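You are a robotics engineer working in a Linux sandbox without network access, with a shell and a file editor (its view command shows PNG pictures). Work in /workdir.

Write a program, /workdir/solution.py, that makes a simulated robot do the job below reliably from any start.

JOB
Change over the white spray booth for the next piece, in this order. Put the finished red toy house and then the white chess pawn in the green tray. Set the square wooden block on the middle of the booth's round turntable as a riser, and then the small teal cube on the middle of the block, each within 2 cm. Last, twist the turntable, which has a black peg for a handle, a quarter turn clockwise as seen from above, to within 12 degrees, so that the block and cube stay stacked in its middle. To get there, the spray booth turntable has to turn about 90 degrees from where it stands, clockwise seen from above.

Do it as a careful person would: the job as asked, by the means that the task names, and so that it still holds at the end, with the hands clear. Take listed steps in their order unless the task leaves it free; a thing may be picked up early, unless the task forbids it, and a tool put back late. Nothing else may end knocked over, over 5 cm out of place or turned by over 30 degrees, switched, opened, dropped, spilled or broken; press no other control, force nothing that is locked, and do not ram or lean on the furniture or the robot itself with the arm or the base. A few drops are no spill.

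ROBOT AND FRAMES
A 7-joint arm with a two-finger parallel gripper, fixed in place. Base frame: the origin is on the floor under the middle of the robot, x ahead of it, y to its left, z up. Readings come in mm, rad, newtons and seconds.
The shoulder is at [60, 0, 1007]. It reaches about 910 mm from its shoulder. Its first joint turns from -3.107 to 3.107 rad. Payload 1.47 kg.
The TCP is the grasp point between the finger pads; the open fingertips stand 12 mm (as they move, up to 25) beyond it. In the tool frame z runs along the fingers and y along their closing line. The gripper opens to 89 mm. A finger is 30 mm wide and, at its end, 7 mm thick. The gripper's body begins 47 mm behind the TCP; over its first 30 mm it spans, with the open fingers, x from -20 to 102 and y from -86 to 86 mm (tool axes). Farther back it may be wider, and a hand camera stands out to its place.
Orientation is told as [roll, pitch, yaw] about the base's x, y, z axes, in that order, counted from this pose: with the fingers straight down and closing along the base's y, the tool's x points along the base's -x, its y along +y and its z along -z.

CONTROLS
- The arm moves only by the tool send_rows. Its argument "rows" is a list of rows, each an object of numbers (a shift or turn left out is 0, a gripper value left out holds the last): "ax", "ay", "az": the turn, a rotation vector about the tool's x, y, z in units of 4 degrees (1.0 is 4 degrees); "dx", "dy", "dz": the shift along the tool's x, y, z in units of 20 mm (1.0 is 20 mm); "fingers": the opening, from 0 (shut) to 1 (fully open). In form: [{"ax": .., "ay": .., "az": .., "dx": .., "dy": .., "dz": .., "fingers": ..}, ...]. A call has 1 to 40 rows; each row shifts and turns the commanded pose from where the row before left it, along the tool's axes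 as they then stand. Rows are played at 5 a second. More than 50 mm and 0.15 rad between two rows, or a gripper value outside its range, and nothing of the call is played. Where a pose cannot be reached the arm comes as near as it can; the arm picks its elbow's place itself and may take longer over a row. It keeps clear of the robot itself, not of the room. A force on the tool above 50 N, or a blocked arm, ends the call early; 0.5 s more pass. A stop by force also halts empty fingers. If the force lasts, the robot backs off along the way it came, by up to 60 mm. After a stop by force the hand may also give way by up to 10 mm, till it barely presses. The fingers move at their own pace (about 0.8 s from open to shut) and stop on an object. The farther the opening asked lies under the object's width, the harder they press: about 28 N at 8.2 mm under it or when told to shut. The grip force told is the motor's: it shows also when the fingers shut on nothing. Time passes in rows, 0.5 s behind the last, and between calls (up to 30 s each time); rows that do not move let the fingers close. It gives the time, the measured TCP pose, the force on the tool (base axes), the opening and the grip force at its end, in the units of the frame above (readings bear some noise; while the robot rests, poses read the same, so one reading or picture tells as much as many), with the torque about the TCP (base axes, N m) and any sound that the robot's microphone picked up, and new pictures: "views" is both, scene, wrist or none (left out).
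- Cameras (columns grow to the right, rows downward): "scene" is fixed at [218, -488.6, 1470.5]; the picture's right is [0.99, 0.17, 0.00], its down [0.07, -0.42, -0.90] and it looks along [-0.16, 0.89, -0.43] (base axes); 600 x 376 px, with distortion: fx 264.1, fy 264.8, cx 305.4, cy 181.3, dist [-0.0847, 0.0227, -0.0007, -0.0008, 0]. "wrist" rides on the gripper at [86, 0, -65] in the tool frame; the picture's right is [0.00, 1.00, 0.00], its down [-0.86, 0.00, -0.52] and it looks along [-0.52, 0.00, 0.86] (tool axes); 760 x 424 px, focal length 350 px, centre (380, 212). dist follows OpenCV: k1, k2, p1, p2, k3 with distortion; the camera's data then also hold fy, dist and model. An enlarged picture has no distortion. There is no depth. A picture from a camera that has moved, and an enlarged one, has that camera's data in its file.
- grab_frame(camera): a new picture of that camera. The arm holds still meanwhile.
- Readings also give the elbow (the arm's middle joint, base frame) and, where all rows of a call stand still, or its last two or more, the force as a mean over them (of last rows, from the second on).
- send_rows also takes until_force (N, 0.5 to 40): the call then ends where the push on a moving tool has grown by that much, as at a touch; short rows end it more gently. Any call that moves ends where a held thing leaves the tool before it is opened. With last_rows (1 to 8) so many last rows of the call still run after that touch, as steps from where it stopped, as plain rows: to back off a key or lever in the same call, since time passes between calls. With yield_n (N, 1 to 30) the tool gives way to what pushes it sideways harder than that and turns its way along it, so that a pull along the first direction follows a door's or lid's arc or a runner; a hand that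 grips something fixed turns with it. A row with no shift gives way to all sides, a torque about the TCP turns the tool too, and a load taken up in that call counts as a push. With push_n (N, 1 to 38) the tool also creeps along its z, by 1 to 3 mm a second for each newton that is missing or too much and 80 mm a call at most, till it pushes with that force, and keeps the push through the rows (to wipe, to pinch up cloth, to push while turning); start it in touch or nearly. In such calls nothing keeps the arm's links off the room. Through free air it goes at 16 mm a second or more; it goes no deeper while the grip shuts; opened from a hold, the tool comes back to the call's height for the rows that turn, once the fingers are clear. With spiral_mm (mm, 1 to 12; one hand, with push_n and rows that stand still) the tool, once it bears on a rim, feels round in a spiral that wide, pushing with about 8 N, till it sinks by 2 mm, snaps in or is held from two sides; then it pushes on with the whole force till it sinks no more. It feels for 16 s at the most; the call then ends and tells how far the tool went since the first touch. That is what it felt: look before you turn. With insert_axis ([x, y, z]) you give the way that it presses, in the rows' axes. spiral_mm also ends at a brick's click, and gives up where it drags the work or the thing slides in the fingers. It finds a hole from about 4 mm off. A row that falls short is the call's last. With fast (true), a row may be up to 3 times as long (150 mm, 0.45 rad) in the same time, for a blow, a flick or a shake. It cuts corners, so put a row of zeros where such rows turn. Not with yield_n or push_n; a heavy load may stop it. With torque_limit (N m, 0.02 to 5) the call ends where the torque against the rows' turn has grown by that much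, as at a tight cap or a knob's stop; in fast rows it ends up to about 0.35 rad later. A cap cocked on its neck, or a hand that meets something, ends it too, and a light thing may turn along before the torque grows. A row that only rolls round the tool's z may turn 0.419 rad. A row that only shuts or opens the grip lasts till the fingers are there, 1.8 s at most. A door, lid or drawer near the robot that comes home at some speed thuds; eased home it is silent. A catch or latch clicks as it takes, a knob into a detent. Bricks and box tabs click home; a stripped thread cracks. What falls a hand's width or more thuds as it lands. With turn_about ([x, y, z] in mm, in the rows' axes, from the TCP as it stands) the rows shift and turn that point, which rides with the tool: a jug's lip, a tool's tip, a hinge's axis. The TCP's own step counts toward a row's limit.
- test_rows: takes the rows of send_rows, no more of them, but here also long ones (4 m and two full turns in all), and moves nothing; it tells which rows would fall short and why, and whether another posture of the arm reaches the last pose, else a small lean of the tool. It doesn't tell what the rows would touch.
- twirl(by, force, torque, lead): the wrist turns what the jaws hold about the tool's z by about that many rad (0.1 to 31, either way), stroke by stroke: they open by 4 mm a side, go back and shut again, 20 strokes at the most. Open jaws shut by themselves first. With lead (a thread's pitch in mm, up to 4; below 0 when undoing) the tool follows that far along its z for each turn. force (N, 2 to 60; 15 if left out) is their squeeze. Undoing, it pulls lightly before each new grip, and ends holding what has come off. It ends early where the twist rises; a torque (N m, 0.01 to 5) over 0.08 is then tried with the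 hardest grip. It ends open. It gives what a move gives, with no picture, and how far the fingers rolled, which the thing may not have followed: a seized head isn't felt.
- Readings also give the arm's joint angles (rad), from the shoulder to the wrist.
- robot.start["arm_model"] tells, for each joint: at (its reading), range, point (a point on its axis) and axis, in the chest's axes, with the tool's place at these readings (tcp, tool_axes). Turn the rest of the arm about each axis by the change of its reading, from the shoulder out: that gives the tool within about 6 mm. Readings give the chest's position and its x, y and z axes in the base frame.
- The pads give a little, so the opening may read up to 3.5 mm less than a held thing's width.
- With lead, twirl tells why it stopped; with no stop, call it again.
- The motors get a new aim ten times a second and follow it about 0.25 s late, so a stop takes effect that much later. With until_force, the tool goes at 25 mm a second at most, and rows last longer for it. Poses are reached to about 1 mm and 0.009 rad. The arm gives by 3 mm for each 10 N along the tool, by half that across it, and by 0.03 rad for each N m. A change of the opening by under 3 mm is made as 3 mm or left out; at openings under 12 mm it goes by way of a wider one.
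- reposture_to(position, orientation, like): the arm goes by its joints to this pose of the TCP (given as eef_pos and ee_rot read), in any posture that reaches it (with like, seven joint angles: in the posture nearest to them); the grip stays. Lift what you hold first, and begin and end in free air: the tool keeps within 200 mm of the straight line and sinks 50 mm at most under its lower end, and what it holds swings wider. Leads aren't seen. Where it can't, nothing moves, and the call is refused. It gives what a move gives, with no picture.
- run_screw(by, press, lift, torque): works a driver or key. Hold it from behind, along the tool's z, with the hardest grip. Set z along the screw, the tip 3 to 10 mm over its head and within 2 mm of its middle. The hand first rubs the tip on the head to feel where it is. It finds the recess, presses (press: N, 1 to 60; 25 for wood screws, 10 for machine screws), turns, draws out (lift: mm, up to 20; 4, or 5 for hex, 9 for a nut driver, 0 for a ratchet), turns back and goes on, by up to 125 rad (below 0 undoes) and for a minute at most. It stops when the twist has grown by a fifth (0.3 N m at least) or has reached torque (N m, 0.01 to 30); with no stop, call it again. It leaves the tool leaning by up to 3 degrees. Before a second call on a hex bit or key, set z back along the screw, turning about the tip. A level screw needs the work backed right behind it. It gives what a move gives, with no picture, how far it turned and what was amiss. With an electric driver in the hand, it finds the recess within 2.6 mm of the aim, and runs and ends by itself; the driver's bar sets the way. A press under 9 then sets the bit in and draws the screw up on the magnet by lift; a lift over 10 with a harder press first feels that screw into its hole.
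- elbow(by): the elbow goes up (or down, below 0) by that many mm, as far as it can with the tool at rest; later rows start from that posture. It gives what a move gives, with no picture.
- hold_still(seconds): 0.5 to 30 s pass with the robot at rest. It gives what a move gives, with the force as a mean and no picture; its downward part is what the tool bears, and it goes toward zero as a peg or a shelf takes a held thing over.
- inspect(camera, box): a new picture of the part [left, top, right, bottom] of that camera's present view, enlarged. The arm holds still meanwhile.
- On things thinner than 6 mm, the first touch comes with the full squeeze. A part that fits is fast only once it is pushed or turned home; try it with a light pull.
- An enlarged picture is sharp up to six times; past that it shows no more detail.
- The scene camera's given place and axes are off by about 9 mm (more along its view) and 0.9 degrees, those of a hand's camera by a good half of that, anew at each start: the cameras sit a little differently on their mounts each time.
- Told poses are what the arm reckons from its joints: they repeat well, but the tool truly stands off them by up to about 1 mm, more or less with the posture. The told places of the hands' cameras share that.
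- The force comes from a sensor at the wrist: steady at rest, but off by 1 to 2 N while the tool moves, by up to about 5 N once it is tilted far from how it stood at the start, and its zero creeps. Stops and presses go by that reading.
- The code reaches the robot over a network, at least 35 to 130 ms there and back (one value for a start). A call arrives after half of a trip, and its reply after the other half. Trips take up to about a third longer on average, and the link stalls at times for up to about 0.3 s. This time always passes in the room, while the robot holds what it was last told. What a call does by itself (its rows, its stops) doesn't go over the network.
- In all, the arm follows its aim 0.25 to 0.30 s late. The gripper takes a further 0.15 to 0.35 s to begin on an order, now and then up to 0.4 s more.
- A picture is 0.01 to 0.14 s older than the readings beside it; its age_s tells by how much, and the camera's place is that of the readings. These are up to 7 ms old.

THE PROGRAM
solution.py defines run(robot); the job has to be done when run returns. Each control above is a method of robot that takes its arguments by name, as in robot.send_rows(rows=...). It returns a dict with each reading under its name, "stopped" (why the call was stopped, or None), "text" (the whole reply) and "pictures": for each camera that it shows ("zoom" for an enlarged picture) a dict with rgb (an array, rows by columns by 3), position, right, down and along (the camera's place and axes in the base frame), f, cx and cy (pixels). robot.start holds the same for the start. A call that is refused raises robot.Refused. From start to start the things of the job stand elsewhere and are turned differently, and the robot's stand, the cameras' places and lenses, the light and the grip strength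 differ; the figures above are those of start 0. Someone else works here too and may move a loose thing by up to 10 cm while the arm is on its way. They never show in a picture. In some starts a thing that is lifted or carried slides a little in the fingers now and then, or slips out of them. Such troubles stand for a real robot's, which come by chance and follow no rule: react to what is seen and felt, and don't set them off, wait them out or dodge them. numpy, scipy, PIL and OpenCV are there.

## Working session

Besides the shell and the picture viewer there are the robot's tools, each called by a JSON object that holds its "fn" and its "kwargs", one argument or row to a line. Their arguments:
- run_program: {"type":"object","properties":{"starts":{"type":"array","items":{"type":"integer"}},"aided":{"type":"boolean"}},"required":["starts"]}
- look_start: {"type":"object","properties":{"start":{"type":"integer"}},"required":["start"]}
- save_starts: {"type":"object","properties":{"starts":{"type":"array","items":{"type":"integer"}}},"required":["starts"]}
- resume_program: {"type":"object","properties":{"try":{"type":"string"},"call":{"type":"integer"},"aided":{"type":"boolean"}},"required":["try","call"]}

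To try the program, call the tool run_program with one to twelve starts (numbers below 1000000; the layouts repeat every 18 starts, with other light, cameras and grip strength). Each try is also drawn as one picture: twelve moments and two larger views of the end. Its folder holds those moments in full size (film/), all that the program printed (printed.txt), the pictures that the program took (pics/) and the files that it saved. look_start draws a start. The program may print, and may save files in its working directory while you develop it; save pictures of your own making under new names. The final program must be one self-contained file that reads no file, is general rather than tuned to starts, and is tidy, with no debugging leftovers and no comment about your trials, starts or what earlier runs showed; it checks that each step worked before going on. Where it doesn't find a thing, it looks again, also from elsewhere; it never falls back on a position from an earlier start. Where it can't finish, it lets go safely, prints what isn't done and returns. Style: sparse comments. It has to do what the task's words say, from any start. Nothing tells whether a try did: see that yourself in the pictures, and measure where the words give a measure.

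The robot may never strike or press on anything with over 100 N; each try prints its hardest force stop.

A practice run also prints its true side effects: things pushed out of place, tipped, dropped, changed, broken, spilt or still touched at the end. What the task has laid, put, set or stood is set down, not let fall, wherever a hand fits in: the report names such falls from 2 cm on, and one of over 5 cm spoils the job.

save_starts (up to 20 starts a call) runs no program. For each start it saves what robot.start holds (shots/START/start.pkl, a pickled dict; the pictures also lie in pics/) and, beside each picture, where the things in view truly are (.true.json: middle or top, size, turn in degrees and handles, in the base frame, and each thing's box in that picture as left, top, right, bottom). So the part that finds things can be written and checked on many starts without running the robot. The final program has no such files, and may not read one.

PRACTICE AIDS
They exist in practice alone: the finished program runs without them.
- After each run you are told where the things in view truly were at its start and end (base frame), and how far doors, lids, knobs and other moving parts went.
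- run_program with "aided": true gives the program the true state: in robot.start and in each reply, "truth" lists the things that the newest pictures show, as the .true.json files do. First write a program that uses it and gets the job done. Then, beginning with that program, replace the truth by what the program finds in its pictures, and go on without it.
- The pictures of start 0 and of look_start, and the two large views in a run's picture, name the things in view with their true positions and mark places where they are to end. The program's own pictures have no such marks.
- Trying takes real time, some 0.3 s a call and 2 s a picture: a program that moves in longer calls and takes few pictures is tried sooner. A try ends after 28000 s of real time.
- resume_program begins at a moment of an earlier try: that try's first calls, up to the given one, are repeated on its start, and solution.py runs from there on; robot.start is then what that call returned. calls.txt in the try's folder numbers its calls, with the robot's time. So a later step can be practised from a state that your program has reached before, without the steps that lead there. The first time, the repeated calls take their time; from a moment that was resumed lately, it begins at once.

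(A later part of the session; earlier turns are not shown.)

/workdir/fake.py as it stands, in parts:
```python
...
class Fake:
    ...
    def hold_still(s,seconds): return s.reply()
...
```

View /workdir/a.png

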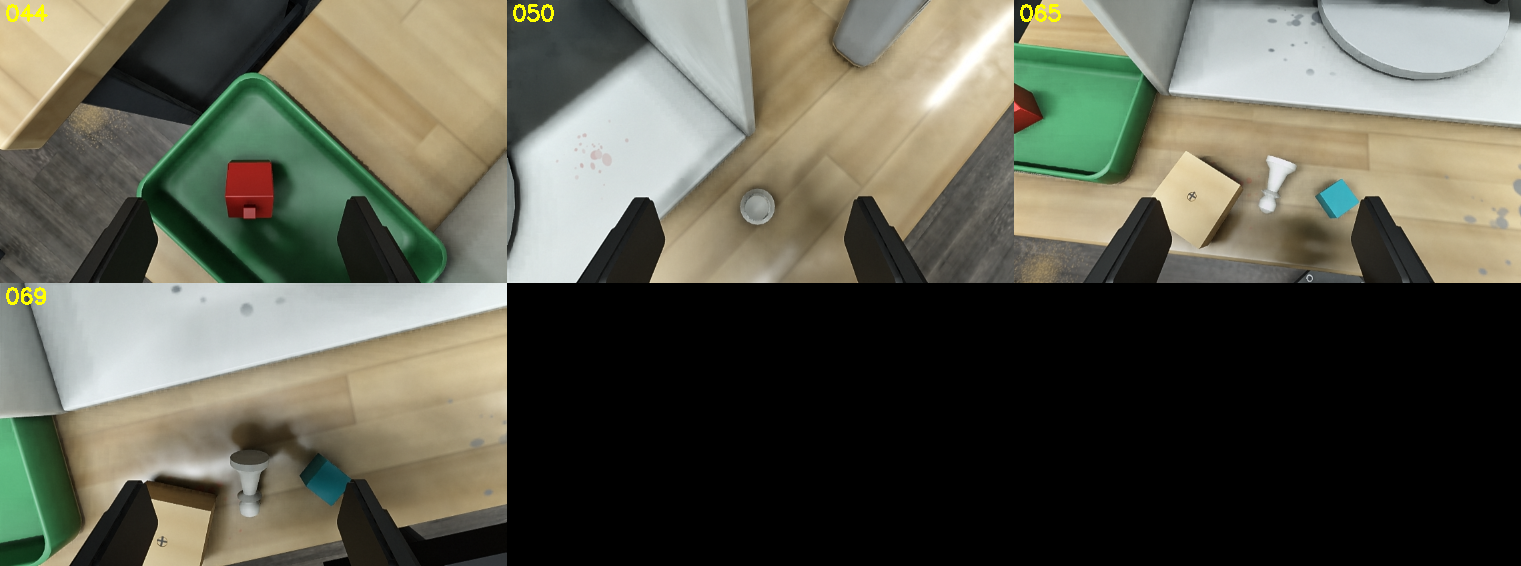

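{"fn": "run_program", "kwargs": {
  "starts": [106,107,108,109,110,111],
  "aided": false
}}

```text
start 106: the program ran to its end; ended at 270 s after 155 calls; force stops 0; side effects: none; picture: runs/031_start106/film.png
truly, at the start (base frame, mm): toy house middle [503.0, -350.0, 952.0], turned -140.0 degrees; green tray middle [757.0, 36.0, 917.0], turned 123.0 degrees; chess pawn middle [279.0, -272.0, 925.0], turned -100.0 degrees; wooden block middle [561.0, -87.0, 915.0], turned 57.0 degrees; spray booth turntable top top [573.0, -360.0, 930.0], turned -135.0 degrees; test cube middle [592.0, 15.0, 912.0], turned -3.0 degrees; spray booth turntable middle [572.0, -361.0, 923.0], turned to -0.0 degrees (shut 0.0, open 360.0); primer sprayer trigger middle [227.0, -511.0, 1066.0], turned to -0.0 degrees (shut 0.0, open 20.0); primer sprayer middle [206.0, -532.0, 1006.0], turned -135.0 degrees
truly, at the end (base frame, mm): toy house middle [746.0, 51.0, 926.0], turned -96.0 degrees; green tray middle [757.0, 36.0, 917.0], turned 123.0 degrees; chess pawn middle [778.0, 4.0, 929.0], turned 176.0 degrees; wooden block middle [574.0, -359.0, 945.0], turned -6.0 degrees; spray booth turntable top top [573.0, -360.0, 930.0], turned 134.0 degrees; test cube middle [574.0, -359.0, 972.0], turned -5.0 degrees; spray booth turntable middle [572.0, -359.0, 923.0], turned to -90.6 degrees (shut 0.0, open 360.0); primed drawer middle [592.0, -168.0, 719.0], slid to 0.0 (shut 0.0, open 380.0)
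truly, parts that move: spray booth turntable turns from 0 (shut) to 360 (open) degrees: -0 at the start, -90.6 to 0.1 on the way, -90.6 at the end; primer sprayer trigger turns from 0 (shut) to 20 (open) degrees: -0 at the start, -0 to -0 on the way, -0 at the end; primed drawer slides from 0 (shut) to 380 (open) mm: 0 at the start, 0 to 0 on the way, 0 at the end; moulds drawer slides from 0 (shut) to 380 (open) mm: 0 at the start, 0 to 0 on the way, 0 at the end

start 107: the program ran to its end; ended at 273 s after 149 calls; force stops 0; side effects: none; picture: runs/031_start107/film.png
truly, at the start (base frame, mm): toy house middle [460.0, 508.0, 952.0], turned -65.0 degrees; green tray middle [57.0, 662.0, 917.0], turned -119.0 degrees; chess pawn middle [268.0, 439.0, 925.0], turned 8.0 degrees; wooden block middle [140.0, 503.0, 915.0], turned -14.0 degrees; spray booth turntable top top [467.0, 537.0, 930.0], turned -45.0 degrees; test cube middle [202.0, 423.0, 912.0], turned 111.0 degrees; spray booth turntable middle [468.0, 536.0, 923.0], turned to 0.0 degrees (shut 0.0, open 360.0); spray booth fan switch middle [497.0, 257.0, 1327.0], turned to -0.0 degrees (shut 0.0, open 50.0); primer sprayer trigger middle [628.0, 150.0, 1066.0], turned to -0.0 degrees (shut 0.0, open 20.0); primer sprayer middle [649.0, 129.0, 1006.0], turned -45.0 degrees
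truly, at the end (base frame, mm): toy house middle [76.0, 697.0, 926.0], turned -29.0 degrees; green tray middle [57.0, 662.0, 917.0], turned -119.0 degrees; chess pawn middle [38.0, 626.0, 929.0], turned 37.0 degrees; wooden block middle [466.0, 536.0, 945.0], turned -176.0 degrees; spray booth turntable top top [467.0, 537.0, 930.0], turned -136.0 degrees; test cube middle [466.0, 535.0, 972.0], turned 81.0 degrees; spray booth turntable middle [466.0, 536.0, 923.0], turned to -91.1 degrees (shut 0.0, open 360.0); primed drawer middle [274.0, 556.0, 719.0], slid to 0.0 (shut 0.0, open 380.0)
truly, parts that move: spray booth turntable turns from 0 (shut) to 360 (open) degrees: 0 at the start, -91.1 to 0.2 on the way, -91.1 at the end; spray booth fan switch turns from 0 (shut) to 50 (open) degrees: -0 at the start, -0 to -0 on the way, -0 at the end; primer sprayer trigger turns from 0 (shut) to 20 (open) degrees: -0 at the start, -0 to -0 on the way, -0 at the end; primed drawer slides from 0 (shut) to 380 (open) mm: 0 at the start, 0 to 0 on the way, 0 at the end; moulds drawer slides from 0 (shut) to 380 (open) mm: 0 at the start, 0 to 0 on the way, 0 at the end

start 108: the program ran to its end; ended at 251 s after 134 calls; force stops 0; side effects: none; picture: runs/031_start108/film.png
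truly, at the start (base frame, mm): toy house middle [619.0, 312.0, 952.0], turned -70.0 degrees; green tray middle [227.0, 513.0, 917.0], turned -42.0 degrees; chess pawn middle [396.0, 202.0, 925.0], turned 64.0 degrees; wooden block middle [218.0, 296.0, 915.0], turned -174.0 degrees; spray booth turntable top top [573.0, 290.0, 930.0], turned -45.0 degrees; test cube middle [276.0, 185.0, 912.0], turned 125.0 degrees; spray booth turntable middle [574.0, 289.0, 923.0], turned to -0.0 degrees (shut 0.0, open 360.0); primer sprayer trigger middle [689.0, -53.0, 1066.0], turned to -0.0 degrees (shut 0.0, open 20.0); primer sprayer middle [710.0, -74.0, 1006.0], turned -45.0 degrees
truly, at the end (base frame, mm): toy house middle [210.0, 523.0, 926.0], turned -55.0 degrees; green tray middle [227.0, 513.0, 917.0], turned -42.0 degrees; chess pawn middle [272.0, 472.0, 929.0], turned 51.0 degrees; wooden block middle [575.0, 291.0, 945.0], turned 60.0 degrees; spray booth turntable top top [573.0, 290.0, 930.0], turned -135.0 degrees; test cube middle [574.0, 291.0, 972.0], turned -31.0 degrees; spray booth turntable middle [572.0, 289.0, 923.0], turned to -90.0 degrees (shut 0.0, open 360.0); primed drawer middle [380.0, 309.0, 719.0], slid to 0.0 (shut 0.0, open 380.0)
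truly, parts that move: spray booth turntable turns from 0 (shut) to 360 (open) degrees: -0 at the start, -90.2 to 0.1 on the way, -90 at the end; primer sprayer trigger turns from 0 (shut) to 20 (open) degrees: -0 at the start, -0 to -0 on the way, -0 at the end; primed drawer slides from 0 (shut) to 380 (open) mm: 0 at the start, 0 to 0 on the way, 0 at the end; moulds drawer slides from 0 (shut) to 380 (open) mm: 0 at the start, 0 to 0 on the way, 0 at the end

start 109: the program ran to its end; ended at 282 s after 140 calls; force stops 0; side effects: none; picture: runs/031_start109/film.png
truly, at the start (base frame, mm): toy house middle [576.0, -391.0, 952.0], turned -43.0 degrees; green tray middle [805.0, -35.0, 917.0], turned -151.0 degrees; chess pawn middle [503.0, -252.0, 925.0], turned -13.0 degrees; wooden block middle [620.0, 19.0, 915.0], turned 51.0 degrees; spray booth turntable top top [608.0, -396.0, 930.0], turned -135.0 degrees; test cube middle [543.0, -89.0, 912.0], turned 31.0 degrees; spray booth turntable middle [607.0, -397.0, 923.0], turned to -0.0 degrees (shut 0.0, open 360.0); spray booth fan switch middle [328.0, -427.0, 1327.0], turned to -0.0 degrees (shut 0.0, open 50.0); primer sprayer trigger middle [279.0, -499.0, 1066.0], turned to -0.0 degrees (shut 0.0, open 20.0); primer sprayer middle [258.0, -520.0, 1006.0], turned -135.0 degrees
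truly, at the end (base frame, mm): toy house middle [822.0, -23.0, 926.0], turned -49.0 degrees; green tray middle [805.0, -35.0, 917.0], turned -151.0 degrees; chess pawn middle [771.0, -53.0, 929.0], turned -2.0 degrees; wooden block middle [610.0, -398.0, 945.0], turned -54.0 degrees; spray booth turntable top top [608.0, -396.0, 930.0], turned 134.0 degrees; test cube middle [609.0, -399.0, 972.0], turned -96.0 degrees; spray booth turntable middle [607.0, -395.0, 923.0], turned to -91.0 degrees (shut 0.0, open 360.0); primed drawer middle [627.0, -203.0, 719.0], slid to 0.0 (shut 0.0, open 380.0); hand brush middle [1096.0, 177.0, 939.0], turned -40.0 degrees
truly, parts that move: spray booth turntable turns from 0 (shut) to 360 (open) degrees: -0 at the start, -91 to -0 on the way, -91 at the end; spray booth fan switch turns from 0 (shut) to 50 (open) degrees: -0 at the start, -0 to -0 on the way, -0 at the end; primer sprayer trigger turns from 0 (shut) to 20 (open) degrees: -0 at the start, -0 to -0 on the way, -0 at the end; primed drawer slides from 0 (shut) to 380 (open) mm: 0 at the start, 0 to 0 on the way, 0 at the end; moulds drawer slides from 0 (shut) to 380 (open) mm: 0 at the start, 0 to 0 on the way, 0 at the end

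start 110: the program ran to its end; ended at 308 s after 175 calls; force stops 0; side effects: none; picture: runs/031_start110/film.png
truly, at the start (base frame, mm): toy house middle [463.0, 505.0, 952.0], turned -60.0 degrees; green tray middle [44.0, 754.0, 917.0], turned 29.0 degrees; chess pawn middle [224.0, 457.0, 925.0], turned 47.0 degrees; wooden block middle [85.0, 535.0, 915.0], turned 156.0 degrees; spray booth turntable top top [431.0, 573.0, 930.0], turned -45.0 degrees; test cube middle [158.0, 501.0, 912.0], turned 145.0 degrees; spray booth turntable middle [432.0, 572.0, 923.0], turned to 0.0 degrees (shut 0.0, open 360.0); spray booth fan switch middle [462.0, 292.0, 1327.0], turned to -0.0 degrees (shut 0.0, open 50.0); primer sprayer trigger middle [578.0, 223.0, 1066.0], turned to -0.0 degrees (shut 0.0, open 20.0); primer sprayer middle [599.0, 202.0, 1006.0], turned -45.0 degrees
truly, at the end (base frame, mm): toy house middle [25.0, 744.0, 926.0], turned -1.0 degrees; green tray middle [44.0, 754.0, 917.0], turned 29.0 degrees; chess pawn middle [78.0, 774.0, 929.0], turned 58.0 degrees; wooden block middle [425.0, 578.0, 945.0], turned 54.0 degrees; spray booth turntable top top [431.0, 573.0, 930.0], turned -135.0 degrees; test cube middle [425.0, 579.0, 972.0], turned 54.0 degrees; spray booth turntable middle [431.0, 572.0, 923.0], turned to -90.1 degrees (shut 0.0, open 360.0); primed drawer middle [239.0, 591.0, 719.0], slid to 0.0 (shut 0.0, open 380.0)
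truly, parts that move: spray booth turntable turns from 0 (shut) to 360 (open) degrees: 0 at the start, -90.1 to 32.5 on the way, -90.1 at the end; spray booth fan switch turns from 0 (shut) to 50 (open) degrees: -0 at the start, -0 to -0 on the way, -0 at the end; primer sprayer trigger turns from 0 (shut) to 20 (open) degrees: -0 at the start, -0 to -0 on the way, -0 at the end; primed drawer slides from 0 (shut) to 380 (open) mm: 0 at the start, 0 to 0 on the way, 0 at the end; moulds drawer slides from 0 (shut) to 380 (open) mm: 0 at the start, 0 to 0 on the way, 0 at the end

start 111: the program ran to its end; ended at 231 s after 124 calls; force stops 0; side effects: none; picture: runs/031_start111/film.png
truly, at the start (base frame, mm): toy house middle [396.0, 591.0, 952.0], turned -112.0 degrees; green tray middle [27.0, 775.0, 917.0], turned 23.0 degrees; chess pawn middle [304.0, 392.0, 925.0], turned 127.0 degrees; wooden block middle [155.0, 647.0, 915.0], turned -32.0 degrees; spray booth turntable top top [431.0, 643.0, 930.0], turned -45.0 degrees; test cube middle [67.0, 605.0, 912.0], turned 158.0 degrees; spray booth turntable middle [432.0, 642.0, 923.0], turned to -0.0 degrees (shut 0.0, open 360.0)
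truly, at the end (base frame, mm): toy house middle [46.0, 784.0, 926.0], turned -102.0 degrees; green tray middle [27.0, 775.0, 917.0], turned 23.0 degrees; chess pawn middle [-7.0, 759.0, 929.0], turned 138.0 degrees; wooden block middle [433.0, 643.0, 945.0], turned -138.0 degrees; spray booth turntable top top [431.0, 643.0, 930.0], turned -135.0 degrees; test cube middle [433.0, 641.0, 972.0], turned 90.0 degrees; spray booth turntable middle [431.0, 642.0, 923.0], turned to -90.1 degrees (shut 0.0, open 360.0)
truly, parts that move: spray booth turntable turns from 0 (shut) to 360 (open) degrees: -0 at the start, -90.1 to -0 on the way, -90.1 at the end; primer sprayer trigger turns from 0 (shut) to 20 (open) degrees: -0 at the start, -0 to -0 on the way, -0 at the end; primed drawer slides from 0 (shut) to 380 (open) mm: 0 at the start, 0 to 0 on the way, 0 at the end
```

View /workdir/runs/031_start110/film.png

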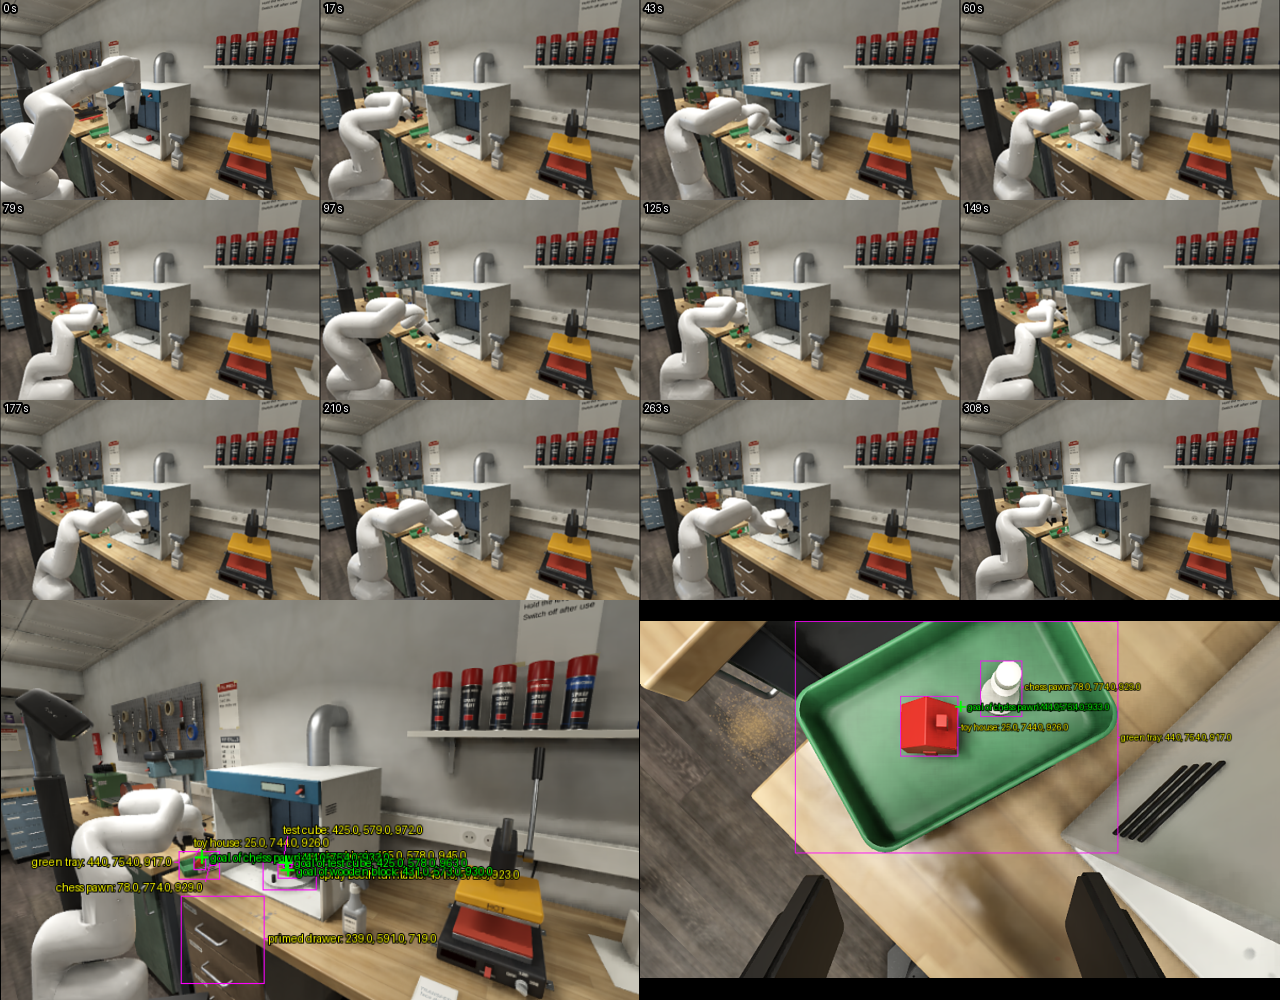

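```bash
cd /workdir && cat > mont.py <<'E'
import cv2,glob,numpy as np,sys
R,a,b=sys.argv[1],int(sys.argv[2]),int(sys.argv[3])
f=[p for p in sorted(glob.glob(R+'/pics/*_wrist.png')) if a<=int(p.split('/')[-1][:3])<=b]
im=[cv2.putText(cv2.resize(cv2.imread(p),(380,212)),p.split('/')[-1][:3],(5,20),0,.7,(0,255,255),2) for p in f]
while len(im)%4: im.append(im[0]*0)
cv2.imwrite('a.png',np.vstack([np.hstack(im[i:i+4]) for i in range(0,len(im),4)]))
E
python3 mont.py runs/031_start110 0 300; awk '{printf "%s:%s:%s ", $1,$2,substr($4,1,4)}' runs/031_start110/calls.txt
```

```text
1:4.0:repo 2:5.0:hold 3:5.0:grab 4:9.8:repo 5:10.8:hold 6:10.9:grab 7:15.7:repo 8:16.8:hold 9:16.8:grab 10:22.0:repo 11:23.1:hold 12:23.1:grab 13:29.0:repo 14:30.0:hold 15:30.1:grab 16:32.0:repo 17:33.2:repo 18:35.1:repo 19:36.2:hold 20:36.2:grab 21:39.8:repo 22:43.5:repo 23:45.7:repo 24:46.7:hold 25:46.8:grab 26:48.7:repo 27:49.8:hold 28:49.8:grab 29:51.9:repo 30:53.0:hold 31:53.0:grab 32:54.7:send 33:59.1:send 34:60.5:send 35:65.8:send 36:69.4:send 37:70.5:repo 38:72.6:send 39:73.6:repo 40:74.8:send 41:75.8:hold 42:75.9:grab 43:79.2:send 44:81.6:send 45:82.8:send 46:84.8:send 47:86.2:send 48:87.2:hold 49:87.3:grab 50:90.1:repo 51:92.1:repo 52:93.9:repo 53:95.0:hold 54:95.0:grab 55:97.5:send 56:100.9:send 57:102.8:send 58:106.1:send 59:109.5:send 60:110.6:repo 61:112.4:send 62:113.3:send 63:114.4:hold 64:114.4:grab 65:118.3:send 66:120.3:send 67:122.0:send 68:123.3:repo 69:125.0:send 70:125.8:send 71:126.9:hold 72:126.9:grab 73:129.6:send 74:131.1:send 75:132.7:send 76:134.8:send 77:136.0:repo 78:137.2:send 79:140.4:send 80:144.3:send 81:145.7:send 82:147.7:send 83:149.3:send 84:150.3:hold 85:150.3:grab 86:154.6:repo 87:155.9:repo 88:157.3:repo 89:158.3:hold 90:158.4:grab 91:163.0:send 92:165.0:send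 93:167.2:send 94:169.4:send 95:171.1:send 96:172.9:send 97:174.5:send 98:175.6:repo 99:176.8:send 100:178.7:send 101:180.0:send 102:182.2:send 103:183.3:send 104:184.4:hold 105:184.5:grab 106:187.3:repo 107:190.1:repo 108:191.8:repo 109:192.8:hold 110:192.9:grab 111:195.3:send 112:199.0:send 113:201.0:send 114:204.3:send 115:206.9:send 116:208.3:send 117:209.9:send 118:211.5:send 119:212.5:send 120:213.5:hold 121:213.6:grab 122:216.2:send 123:217.2:hold 124:217.3:grab 125:220.7:send 126:221.9:send 127:226.2:send 128:227.4:send 129:229.6:send 130:231.2:send 131:232.3:hold 132:232.3:grab 133:234.6:repo 134:235.6:hold 135:235.7:grab 136:237.7:send 137:242.1:send 138:243.5:send 139:249.1:send 140:251.3:send 141:253.7:send 142:255.1:send 143:256.1:hold 144:256.2:grab 145:258.9:repo 146:260.3:repo 147:261.9:repo 148:263.0:hold 149:263.0:grab 150:265.0:send 151:269.4:send 152:271.3:send 153:274.5:send 154:275.9:send 155:277.9:send 156:279.3:send 157:280.4:hold 158:280.4:grab 159:282.8:repo 160:283.9:hold 161:283.9:grab 162:285.8:send 163:289.8:send 164:291.2:send 165:294.4:send 166:295.8:send 167:298.6:send 168:300.4:send 169:301.4:hold 170:301.5:grab 171:303.9:repo 172:305.1:repo 173:307.4:repo 174:308.4:hold 175:308.5:grab 
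```

View /workdir/a.png

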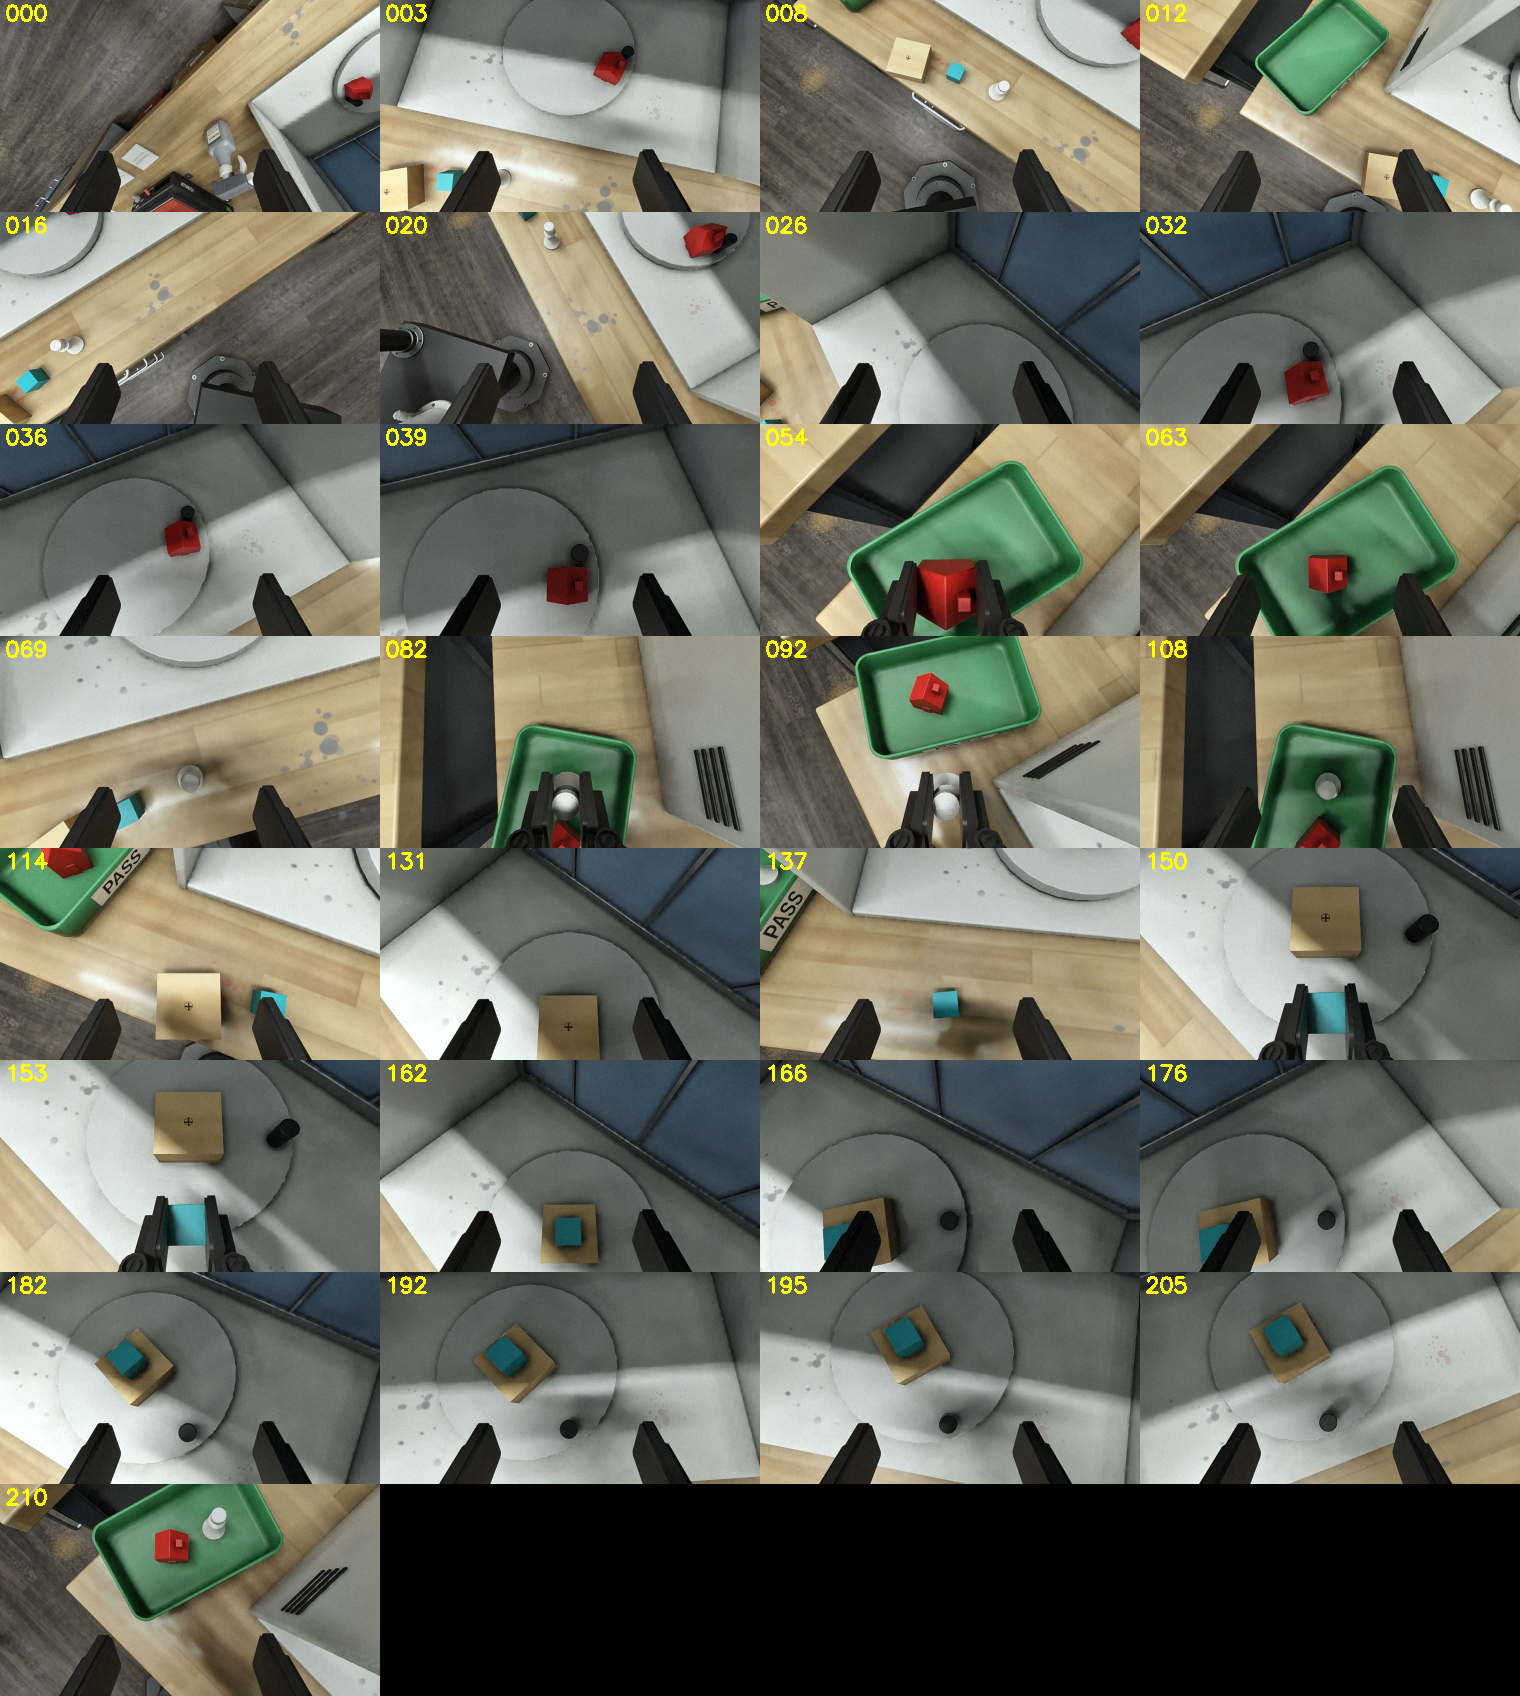

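```bash
cd /workdir && cp solution.py final_v1.py && cat > solution.py <<'E'
def run(robot):
    s = robot.start
    print(s["eef_pos"], s["ee_rot"], s["gripper_width"], s["wrist_force"], s.get("stopped"))
    robot.hold_still(seconds=2)
    robot.grab_frame(camera="wrist")
E
```

```text
(no output)
```

{"fn": "resume_program", "kwargs": {
  "try": "runs/031_start110",
  "call": 34
}}

```text
start 110: the program ran to its end; ended at 63 s after 2 calls; force stops 0; side effects: sample house is still touched; picture: runs/032_start110/film.png
truly, at the start (base frame, mm): toy house middle [463.0, 505.0, 952.0], turned -60.0 degrees; green tray middle [44.0, 754.0, 917.0], turned 29.0 degrees; chess pawn middle [224.0, 457.0, 925.0], turned 47.0 degrees; wooden block middle [85.0, 535.0, 915.0], turned 156.0 degrees; spray booth turntable top top [431.0, 573.0, 930.0], turned -45.0 degrees; test cube middle [158.0, 501.0, 912.0], turned 145.0 degrees; spray booth turntable middle [432.0, 572.0, 923.0], turned to 0.0 degrees (shut 0.0, open 360.0); spray booth fan switch middle [462.0, 292.0, 1327.0], turned to -0.0 degrees (shut 0.0, open 50.0); primer sprayer trigger middle [578.0, 223.0, 1066.0], turned to -0.0 degrees (shut 0.0, open 20.0); primer sprayer middle [599.0, 202.0, 1006.0], turned -45.0 degrees
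truly, at the end (base frame, mm): toy house middle [462.0, 505.0, 952.0], turned -59.0 degrees; green tray middle [44.0, 754.0, 917.0], turned 29.0 degrees; chess pawn middle [224.0, 457.0, 925.0], turned 47.0 degrees; wooden block middle [85.0, 535.0, 915.0], turned 156.0 degrees; spray booth turntable top top [431.0, 573.0, 930.0], turned -45.0 degrees; test cube middle [158.0, 501.0, 912.0], turned 145.0 degrees; spray booth turntable middle [432.0, 572.0, 923.0], turned to 0.1 degrees (shut 0.0, open 360.0); primer sprayer trigger middle [578.0, 223.0, 1066.0], turned to -0.0 degrees (shut 0.0, open 20.0); primed drawer middle [239.0, 591.0, 719.0], slid to 0.0 (shut 0.0, open 380.0); primer sprayer middle [599.0, 202.0, 1006.0], turned -45.0 degrees; spray booth fan switch middle [462.0, 292.0, 1327.0], turned to -0.0 degrees (shut 0.0, open 50.0)
truly, parts that move: spray booth turntable turns from 0 (shut) to 360 (open) degrees: 0 at the start, 0 to 0.1 on the way, 0.1 at the end; spray booth fan switch turns from 0 (shut) to 50 (open) degrees: -0 at the start, -0 to -0 on the way, -0 at the end; primer sprayer trigger turns from 0 (shut) to 20 (open) degrees: -0 at the start, -0 to -0 on the way, -0 at the end; primed drawer slides from 0 (shut) to 380 (open) mm: 0 at the start, 0 to 0 on the way, 0 at the end
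[456.3, 502.5, 962.0] [0.003, 0.609, -2.604] 39.9 [-0.2, -0.1, 0.0] None
```

{"fn": "resume_program", "kwargs": {
  "try": "runs/031_start110",
  "call": 35
}}

```text
start 110: the program ran to its end; ended at 68 s after 2 calls; force stops 0; side effects: sample house is still touched; picture: runs/033_start110/film.png
truly, at the start (base frame, mm): toy house middle [463.0, 505.0, 952.0], turned -60.0 degrees; green tray middle [44.0, 754.0, 917.0], turned 29.0 degrees; chess pawn middle [224.0, 457.0, 925.0], turned 47.0 degrees; wooden block middle [85.0, 535.0, 915.0], turned 156.0 degrees; spray booth turntable top top [431.0, 573.0, 930.0], turned -45.0 degrees; test cube middle [158.0, 501.0, 912.0], turned 145.0 degrees; spray booth turntable middle [432.0, 572.0, 923.0], turned to 0.0 degrees (shut 0.0, open 360.0); spray booth fan switch middle [462.0, 292.0, 1327.0], turned to -0.0 degrees (shut 0.0, open 50.0); primer sprayer trigger middle [578.0, 223.0, 1066.0], turned to -0.0 degrees (shut 0.0, open 20.0); primer sprayer middle [599.0, 202.0, 1006.0], turned -45.0 degrees
truly, at the end (base frame, mm): toy house middle [239.0, 588.0, 974.0], turned -45.0 degrees; green tray middle [44.0, 754.0, 917.0], turned 29.0 degrees; chess pawn middle [224.0, 457.0, 925.0], turned 47.0 degrees; wooden block middle [85.0, 535.0, 915.0], turned 156.0 degrees; spray booth turntable top top [431.0, 573.0, 930.0], turned -45.0 degrees; test cube middle [158.0, 501.0, 912.0], turned 145.0 degrees; spray booth turntable middle [432.0, 572.0, 923.0], turned to 0.1 degrees (shut 0.0, open 360.0); primed drawer middle [239.0, 591.0, 719.0], slid to 0.0 (shut 0.0, open 380.0)
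truly, parts that move: spray booth turntable turns from 0 (shut) to 360 (open) degrees: 0 at the start, 0 to 0.1 on the way, 0.1 at the end; spray booth fan switch turns from 0 (shut) to 50 (open) degrees: -0 at the start, -0 to -0 on the way, -0 at the end; primer sprayer trigger turns from 0 (shut) to 20 (open) degrees: -0 at the start, -0 to -0 on the way, -0 at the end; primed drawer slides from 0 (shut) to 380 (open) mm: 0 at the start, 0 to 0 on the way, 0 at the end
[233.0, 582.8, 983.0] [-0.005, 0.712, -2.362] 39.9 [-0.3, 0.1, -0.4] None
```

{"fn": "resume_program", "kwargs": {
  "try": "runs/031_start110",
  "call": 98
}}

```text
start 110: the program ran to its end; ended at 184 s after 2 calls; force stops 0; side effects: block is still touched; picture: runs/034_start110/film.png
truly, at the start (base frame, mm): toy house middle [463.0, 505.0, 952.0], turned -60.0 degrees; green tray middle [44.0, 754.0, 917.0], turned 29.0 degrees; chess pawn middle [224.0, 457.0, 925.0], turned 47.0 degrees; wooden block middle [85.0, 535.0, 915.0], turned 156.0 degrees; spray booth turntable top top [431.0, 573.0, 930.0], turned -45.0 degrees; test cube middle [158.0, 501.0, 912.0], turned 145.0 degrees; spray booth turntable middle [432.0, 572.0, 923.0], turned to 0.0 degrees (shut 0.0, open 360.0); spray booth fan switch middle [462.0, 292.0, 1327.0], turned to -0.0 degrees (shut 0.0, open 50.0); primer sprayer trigger middle [578.0, 223.0, 1066.0], turned to -0.0 degrees (shut 0.0, open 20.0); primer sprayer middle [599.0, 202.0, 1006.0], turned -45.0 degrees
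truly, at the end (base frame, mm): green tray middle [44.0, 754.0, 917.0], turned 29.0 degrees; chess pawn middle [79.0, 772.0, 929.0], turned 54.0 degrees; wooden block middle [431.0, 573.0, 963.0], turned 177.0 degrees; spray booth turntable top top [431.0, 573.0, 930.0], turned -45.0 degrees; test cube middle [158.0, 501.0, 912.0], turned 145.0 degrees; spray booth turntable middle [432.0, 572.0, 923.0], turned to 0.1 degrees (shut 0.0, open 360.0); primed drawer middle [239.0, 591.0, 719.0], slid to 0.0 (shut 0.0, open 380.0); primer sprayer trigger middle [578.0, 223.0, 1066.0], turned to -0.0 degrees (shut 0.0, open 20.0); primer sprayer middle [599.0, 202.0, 1006.0], turned -45.0 degrees; spray booth fan switch middle [462.0, 292.0, 1327.0], turned to -0.0 degrees (shut 0.0, open 50.0)
truly, parts that move: spray booth turntable turns from 0 (shut) to 360 (open) degrees: 0 at the start, 0 to 0.1 on the way, 0.1 at the end; spray booth fan switch turns from 0 (shut) to 50 (open) degrees: -0 at the start, -0 to -0 on the way, -0 at the end; primer sprayer trigger turns from 0 (shut) to 20 (open) degrees: -0 at the start, -0 to -0 on the way, -0 at the end; primed drawer slides from 0 (shut) to 380 (open) mm: 0 at the start, 0 to 0 on the way, 0 at the end; moulds drawer slides from 0 (shut) to 380 (open) mm: 0 at the start, 0 to 0 on the way, 0 at the end
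[431.4, 566.5, 977.8] [0.0, 0.745, -1.623] 60.0 [-0.2, -0.6, -0.4] None
```

{"fn": "resume_program", "kwargs": {
  "try": "runs/031_start110",
  "call": 105
}}

```text
start 110: the program ran to its end; ended at 195 s after 2 calls; force stops 0; side effects: none; picture: runs/035_start110/film.png
truly, at the start (base frame, mm): toy house middle [463.0, 505.0, 952.0], turned -60.0 degrees; green tray middle [44.0, 754.0, 917.0], turned 29.0 degrees; chess pawn middle [224.0, 457.0, 925.0], turned 47.0 degrees; wooden block middle [85.0, 535.0, 915.0], turned 156.0 degrees; spray booth turntable top top [431.0, 573.0, 930.0], turned -45.0 degrees; test cube middle [158.0, 501.0, 912.0], turned 145.0 degrees; spray booth turntable middle [432.0, 572.0, 923.0], turned to 0.0 degrees (shut 0.0, open 360.0); spray booth fan switch middle [462.0, 292.0, 1327.0], turned to -0.0 degrees (shut 0.0, open 50.0); primer sprayer trigger middle [578.0, 223.0, 1066.0], turned to -0.0 degrees (shut 0.0, open 20.0); primer sprayer middle [599.0, 202.0, 1006.0], turned -45.0 degrees
truly, at the end (base frame, mm): toy house middle [25.0, 745.0, 926.0], turned -1.0 degrees; green tray middle [44.0, 754.0, 917.0], turned 29.0 degrees; chess pawn middle [79.0, 772.0, 929.0], turned 54.0 degrees; wooden block middle [431.0, 572.0, 945.0], turned 176.0 degrees; spray booth turntable top top [431.0, 573.0, 930.0], turned -45.0 degrees; test cube middle [158.0, 501.0, 912.0], turned 145.0 degrees; spray booth turntable middle [432.0, 572.0, 923.0], turned to -0.1 degrees (shut 0.0, open 360.0); primed drawer middle [239.0, 591.0, 719.0], slid to 0.0 (shut 0.0, open 380.0); primer sprayer trigger middle [578.0, 223.0, 1066.0], turned to -0.0 degrees (shut 0.0, open 20.0); spray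 booth fan switch middle [462.0, 292.0, 1327.0], turned to -0.0 degrees (shut 0.0, open 50.0); primer sprayer middle [599.0, 202.0, 1006.0], turned -45.0 degrees
truly, parts that move: spray booth turntable turns from 0 (shut) to 360 (open) degrees: 0 at the start, -0.1 to 0.1 on the way, -0.1 at the end; spray booth fan switch turns from 0 (shut) to 50 (open) degrees: -0 at the start, -0 to -0 on the way, -0 at the end; primer sprayer trigger turns from 0 (shut) to 20 (open) degrees: -0 at the start, -0 to -0 on the way, -0 at the end; primed drawer slides from 0 (shut) to 380 (open) mm: 0 at the start, 0 to 0 on the way, 0 at the end
[430.5, 567.3, 1021.7] [0.011, 0.869, -1.618] 88.9 [-0.5, -0.4, 0.0] None
```

{"fn": "resume_program", "kwargs": {
  "try": "runs/031_start110",
  "call": 113
}}

```text
start 110: the program ran to its end; ended at 211 s after 2 calls; force stops 0; side effects: cube is still touched; picture: runs/036_start110/film.png
truly, at the start (base frame, mm): toy house middle [463.0, 505.0, 952.0], turned -60.0 degrees; green tray middle [44.0, 754.0, 917.0], turned 29.0 degrees; chess pawn middle [224.0, 457.0, 925.0], turned 47.0 degrees; wooden block middle [85.0, 535.0, 915.0], turned 156.0 degrees; spray booth turntable top top [431.0, 573.0, 930.0], turned -45.0 degrees; test cube middle [158.0, 501.0, 912.0], turned 145.0 degrees; spray booth turntable middle [432.0, 572.0, 923.0], turned to 0.0 degrees (shut 0.0, open 360.0); spray booth fan switch middle [462.0, 292.0, 1327.0], turned to -0.0 degrees (shut 0.0, open 50.0); primer sprayer trigger middle [578.0, 223.0, 1066.0], turned to -0.0 degrees (shut 0.0, open 20.0); primer sprayer middle [599.0, 202.0, 1006.0], turned -45.0 degrees
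truly, at the end (base frame, mm): green tray middle [44.0, 754.0, 917.0], turned 29.0 degrees; wooden block middle [431.0, 572.0, 945.0], turned 176.0 degrees; spray booth turntable top top [431.0, 573.0, 930.0], turned -45.0 degrees; test cube middle [159.0, 500.0, 912.0], turned 146.0 degrees; spray booth turntable middle [432.0, 572.0, 923.0], turned to -0.1 degrees (shut 0.0, open 360.0); primed drawer middle [239.0, 591.0, 719.0], slid to 0.0 (shut 0.0, open 380.0); moulds drawer middle [238.0, 591.0, 532.0], slid to 0.0 (shut 0.0, open 380.0)
truly, parts that move: spray booth turntable turns from 0 (shut) to 360 (open) degrees: 0 at the start, -0.1 to 0 on the way, -0.1 at the end; spray booth fan switch turns from 0 (shut) to 50 (open) degrees: -0 at the start, -0 to -0 on the way, -0 at the end; primer sprayer trigger turns from 0 (shut) to 20 (open) degrees: -0 at the start, -0 to -0 on the way, -0 at the end; primed drawer slides from 0 (shut) to 380 (open) mm: 0 at the start, 0 to 0 on the way, 0 at the end; moulds drawer slides from 0 (shut) to 380 (open) mm: 0 at the start, 0 to 0 on the way, 0 at the end
[153.5, 492.7, 931.4] [0.002, 0.784, -2.161] 25.1 [-0.3, -0.5, 0.1] None
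```

{"fn": "resume_program", "kwargs": {
  "try": "runs/031_start110",
  "call": 121
}}

```text
start 110: the program ran to its end; ended at 223 s after 2 calls; force stops 0; side effects: cube is still touched; picture: runs/037_start110/film.png
truly, at the start (base frame, mm): toy house middle [463.0, 505.0, 952.0], turned -60.0 degrees; green tray middle [44.0, 754.0, 917.0], turned 29.0 degrees; chess pawn middle [224.0, 457.0, 925.0], turned 47.0 degrees; wooden block middle [85.0, 535.0, 915.0], turned 156.0 degrees; spray booth turntable top top [431.0, 573.0, 930.0], turned -45.0 degrees; test cube middle [158.0, 501.0, 912.0], turned 145.0 degrees; spray booth turntable middle [432.0, 572.0, 923.0], turned to 0.0 degrees (shut 0.0, open 360.0); spray booth fan switch middle [462.0, 292.0, 1327.0], turned to -0.0 degrees (shut 0.0, open 50.0); primer sprayer trigger middle [578.0, 223.0, 1066.0], turned to -0.0 degrees (shut 0.0, open 20.0); primer sprayer middle [599.0, 202.0, 1006.0], turned -45.0 degrees
truly, at the end (base frame, mm): toy house middle [25.0, 745.0, 926.0], turned -1.0 degrees; green tray middle [44.0, 754.0, 917.0], turned 29.0 degrees; chess pawn middle [79.0, 772.0, 929.0], turned 54.0 degrees; wooden block middle [431.0, 572.0, 945.0], turned 176.0 degrees; spray booth turntable top top [431.0, 573.0, 930.0], turned -45.0 degrees; test cube middle [427.0, 487.0, 973.0], turned 177.0 degrees; spray booth turntable middle [432.0, 572.0, 923.0], turned to -0.1 degrees (shut 0.0, open 360.0); primer sprayer trigger middle [578.0, 223.0, 1066.0], turned to -0.0 degrees (shut 0.0, open 20.0); primer sprayer middle [599.0, 202.0, 1006.0], turned -45.0 degrees; primed drawer middle [239.0, 591.0, 719.0], slid to 0.0 (shut 0.0, open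 380.0); spray booth fan switch middle [462.0, 292.0, 1327.0], turned to -0.0 degrees (shut 0.0, open 50.0)
truly, parts that move: spray booth turntable turns from 0 (shut) to 360 (open) degrees: 0 at the start, -0.1 to 0 on the way, -0.1 at the end; spray booth fan switch turns from 0 (shut) to 50 (open) degrees: -0 at the start, -0 to -0 on the way, -0 at the end; primer sprayer trigger turns from 0 (shut) to 20 (open) degrees: -0 at the start, -0 to -0 on the way, -0 at the end; primed drawer slides from 0 (shut) to 380 (open) mm: 0 at the start, 0 to 0 on the way, 0 at the end; moulds drawer slides from 0 (shut) to 380 (open) mm: 0 at the start, 0 to 0 on the way, 0 at the end
[426.5, 478.2, 991.8] [0.0, 0.78, -1.616] 25.1 [-0.1, -0.7, -0.1] None
```

{"fn": "resume_program", "kwargs": {
  "try": "runs/031_start110",
  "call": 132
}}

```text
start 110: the program ran to its end; ended at 242 s after 2 calls; force stops 0; side effects: none; picture: runs/038_start110/film.png
truly, at the start (base frame, mm): toy house middle [463.0, 505.0, 952.0], turned -60.0 degrees; green tray middle [44.0, 754.0, 917.0], turned 29.0 degrees; chess pawn middle [224.0, 457.0, 925.0], turned 47.0 degrees; wooden block middle [85.0, 535.0, 915.0], turned 156.0 degrees; spray booth turntable top top [431.0, 573.0, 930.0], turned -45.0 degrees; test cube middle [158.0, 501.0, 912.0], turned 145.0 degrees; spray booth turntable middle [432.0, 572.0, 923.0], turned to 0.0 degrees (shut 0.0, open 360.0); spray booth fan switch middle [462.0, 292.0, 1327.0], turned to -0.0 degrees (shut 0.0, open 50.0); primer sprayer trigger middle [578.0, 223.0, 1066.0], turned to -0.0 degrees (shut 0.0, open 20.0); primer sprayer middle [599.0, 202.0, 1006.0], turned -45.0 degrees
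truly, at the end (base frame, mm): toy house middle [25.0, 745.0, 926.0], turned -1.0 degrees; green tray middle [44.0, 754.0, 917.0], turned 29.0 degrees; chess pawn middle [79.0, 772.0, 929.0], turned 54.0 degrees; wooden block middle [431.0, 572.0, 945.0], turned 176.0 degrees; spray booth turntable top top [431.0, 573.0, 930.0], turned -45.0 degrees; test cube middle [429.0, 564.0, 972.0], turned 177.0 degrees; spray booth turntable middle [432.0, 572.0, 923.0], turned to -0.1 degrees (shut 0.0, open 360.0); primer sprayer trigger middle [578.0, 223.0, 1066.0], turned to -0.0 degrees (shut 0.0, open 20.0); spray booth fan switch middle [462.0, 292.0, 1327.0], turned to -0.0 degrees (shut 0.0, open 50.0); primed drawer middle [239.0, 591.0, 719.0], slid to 0.0 (shut 0.0, open 380.0); primer sprayer middle [599.0, 202.0, 1006.0], turned -45.0 degrees
truly, parts that move: spray booth turntable turns from 0 (shut) to 360 (open) degrees: 0 at the start, -0.1 to 0 on the way, -0.1 at the end; spray booth fan switch turns from 0 (shut) to 50 (open) degrees: -0 at the start, -0 to -0 on the way, -0 at the end; primer sprayer trigger turns from 0 (shut) to 20 (open) degrees: -0 at the start, -0 to -0 on the way, -0 at the end; primed drawer slides from 0 (shut) to 380 (open) mm: 0 at the start, 0 to 0 on the way, 0 at the end
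[428.9, 554.5, 1056.3] [-0.003, 0.963, -1.628] 88.9 [-0.5, -0.1, -0.1] None
```

{"fn": "resume_program", "kwargs": {
  "try": "runs/031_start110",
  "call": 138
}}

```text
start 110: the program ran to its end; ended at 253 s after 2 calls; force stops 0; side effects: none; picture: runs/039_start110/film.png
truly, at the start (base frame, mm): toy house middle [463.0, 505.0, 952.0], turned -60.0 degrees; green tray middle [44.0, 754.0, 917.0], turned 29.0 degrees; chess pawn middle [224.0, 457.0, 925.0], turned 47.0 degrees; wooden block middle [85.0, 535.0, 915.0], turned 156.0 degrees; spray booth turntable top top [431.0, 573.0, 930.0], turned -45.0 degrees; test cube middle [158.0, 501.0, 912.0], turned 145.0 degrees; spray booth turntable middle [432.0, 572.0, 923.0], turned to 0.0 degrees (shut 0.0, open 360.0); spray booth fan switch middle [462.0, 292.0, 1327.0], turned to -0.0 degrees (shut 0.0, open 50.0); primer sprayer trigger middle [578.0, 223.0, 1066.0], turned to -0.0 degrees (shut 0.0, open 20.0); primer sprayer middle [599.0, 202.0, 1006.0], turned -45.0 degrees
truly, at the end (base frame, mm): green tray middle [44.0, 754.0, 917.0], turned 29.0 degrees; wooden block middle [431.0, 572.0, 945.0], turned 176.0 degrees; spray booth turntable top top [431.0, 573.0, 930.0], turned -45.0 degrees; test cube middle [429.0, 564.0, 972.0], turned 177.0 degrees; spray booth turntable middle [432.0, 572.0, 923.0], turned to -0.1 degrees (shut 0.0, open 360.0); primer sprayer trigger middle [578.0, 223.0, 1066.0], turned to -0.0 degrees (shut 0.0, open 20.0); primer sprayer middle [599.0, 202.0, 1006.0], turned -45.0 degrees; primed drawer middle [239.0, 591.0, 719.0], slid to 0.0 (shut 0.0, open 380.0); spray booth fan switch middle [462.0, 292.0, 1327.0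], turned to -0.0 degrees (shut 0.0, open 50.0)
truly, parts that move: spray booth turntable turns from 0 (shut) to 360 (open) degrees: 0 at the start, -0.1 to 0 on the way, -0.1 at the end; spray booth fan switch turns from 0 (shut) to 50 (open) degrees: -0 at the start, -0 to -0 on the way, -0 at the end; primer sprayer trigger turns from 0 (shut) to 20 (open) degrees: -0 at the start, -0 to -0 on the way, -0 at the end; primed drawer slides from 0 (shut) to 380 (open) mm: 0 at the start, 0 to 0 on the way, 0 at the end
[518.2, 546.9, 964.7] [0.002, 0.609, -1.831] 0.0 [-0.4, -0.4, 0.1] None
```

```bash
cd /workdir && cp final_v1.py solution.py && ls runs/031_start110/film && python3 - <<'E'
import cv2,glob,numpy as np
f=sorted(glob.glob('runs/031_start110/film/*'))
print([cv2.imread(p).shape for p in f][:2])
im=[]
for p in f[:12]:
    a=cv2.imread(p);h,w=a.shape[:2];c=a[int(h*.56):int(h*.82),int(w*.30):int(w*.58)]
    im.append(cv2.putText(cv2.resize(c,(380,220),interpolation=cv2.INTER_CUBIC),p.split('/')[-1],(5,20),0,.6,(0,255,255),2))
cv2.imwrite('a.png',np.vstack([np.hstack(im[i:i+4]) for i in range(0,12,4)]))
E
```

```text
00_0s.png
01_17s.png
02_43s.png
03_60s.png
04_79s.png
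05_97s.png
06_125s.png
07_149s.png
08_177s.png
09_210s.png
10_263s.png
11_308s.png
[(400, 640, 3), (400, 640, 3)]
```

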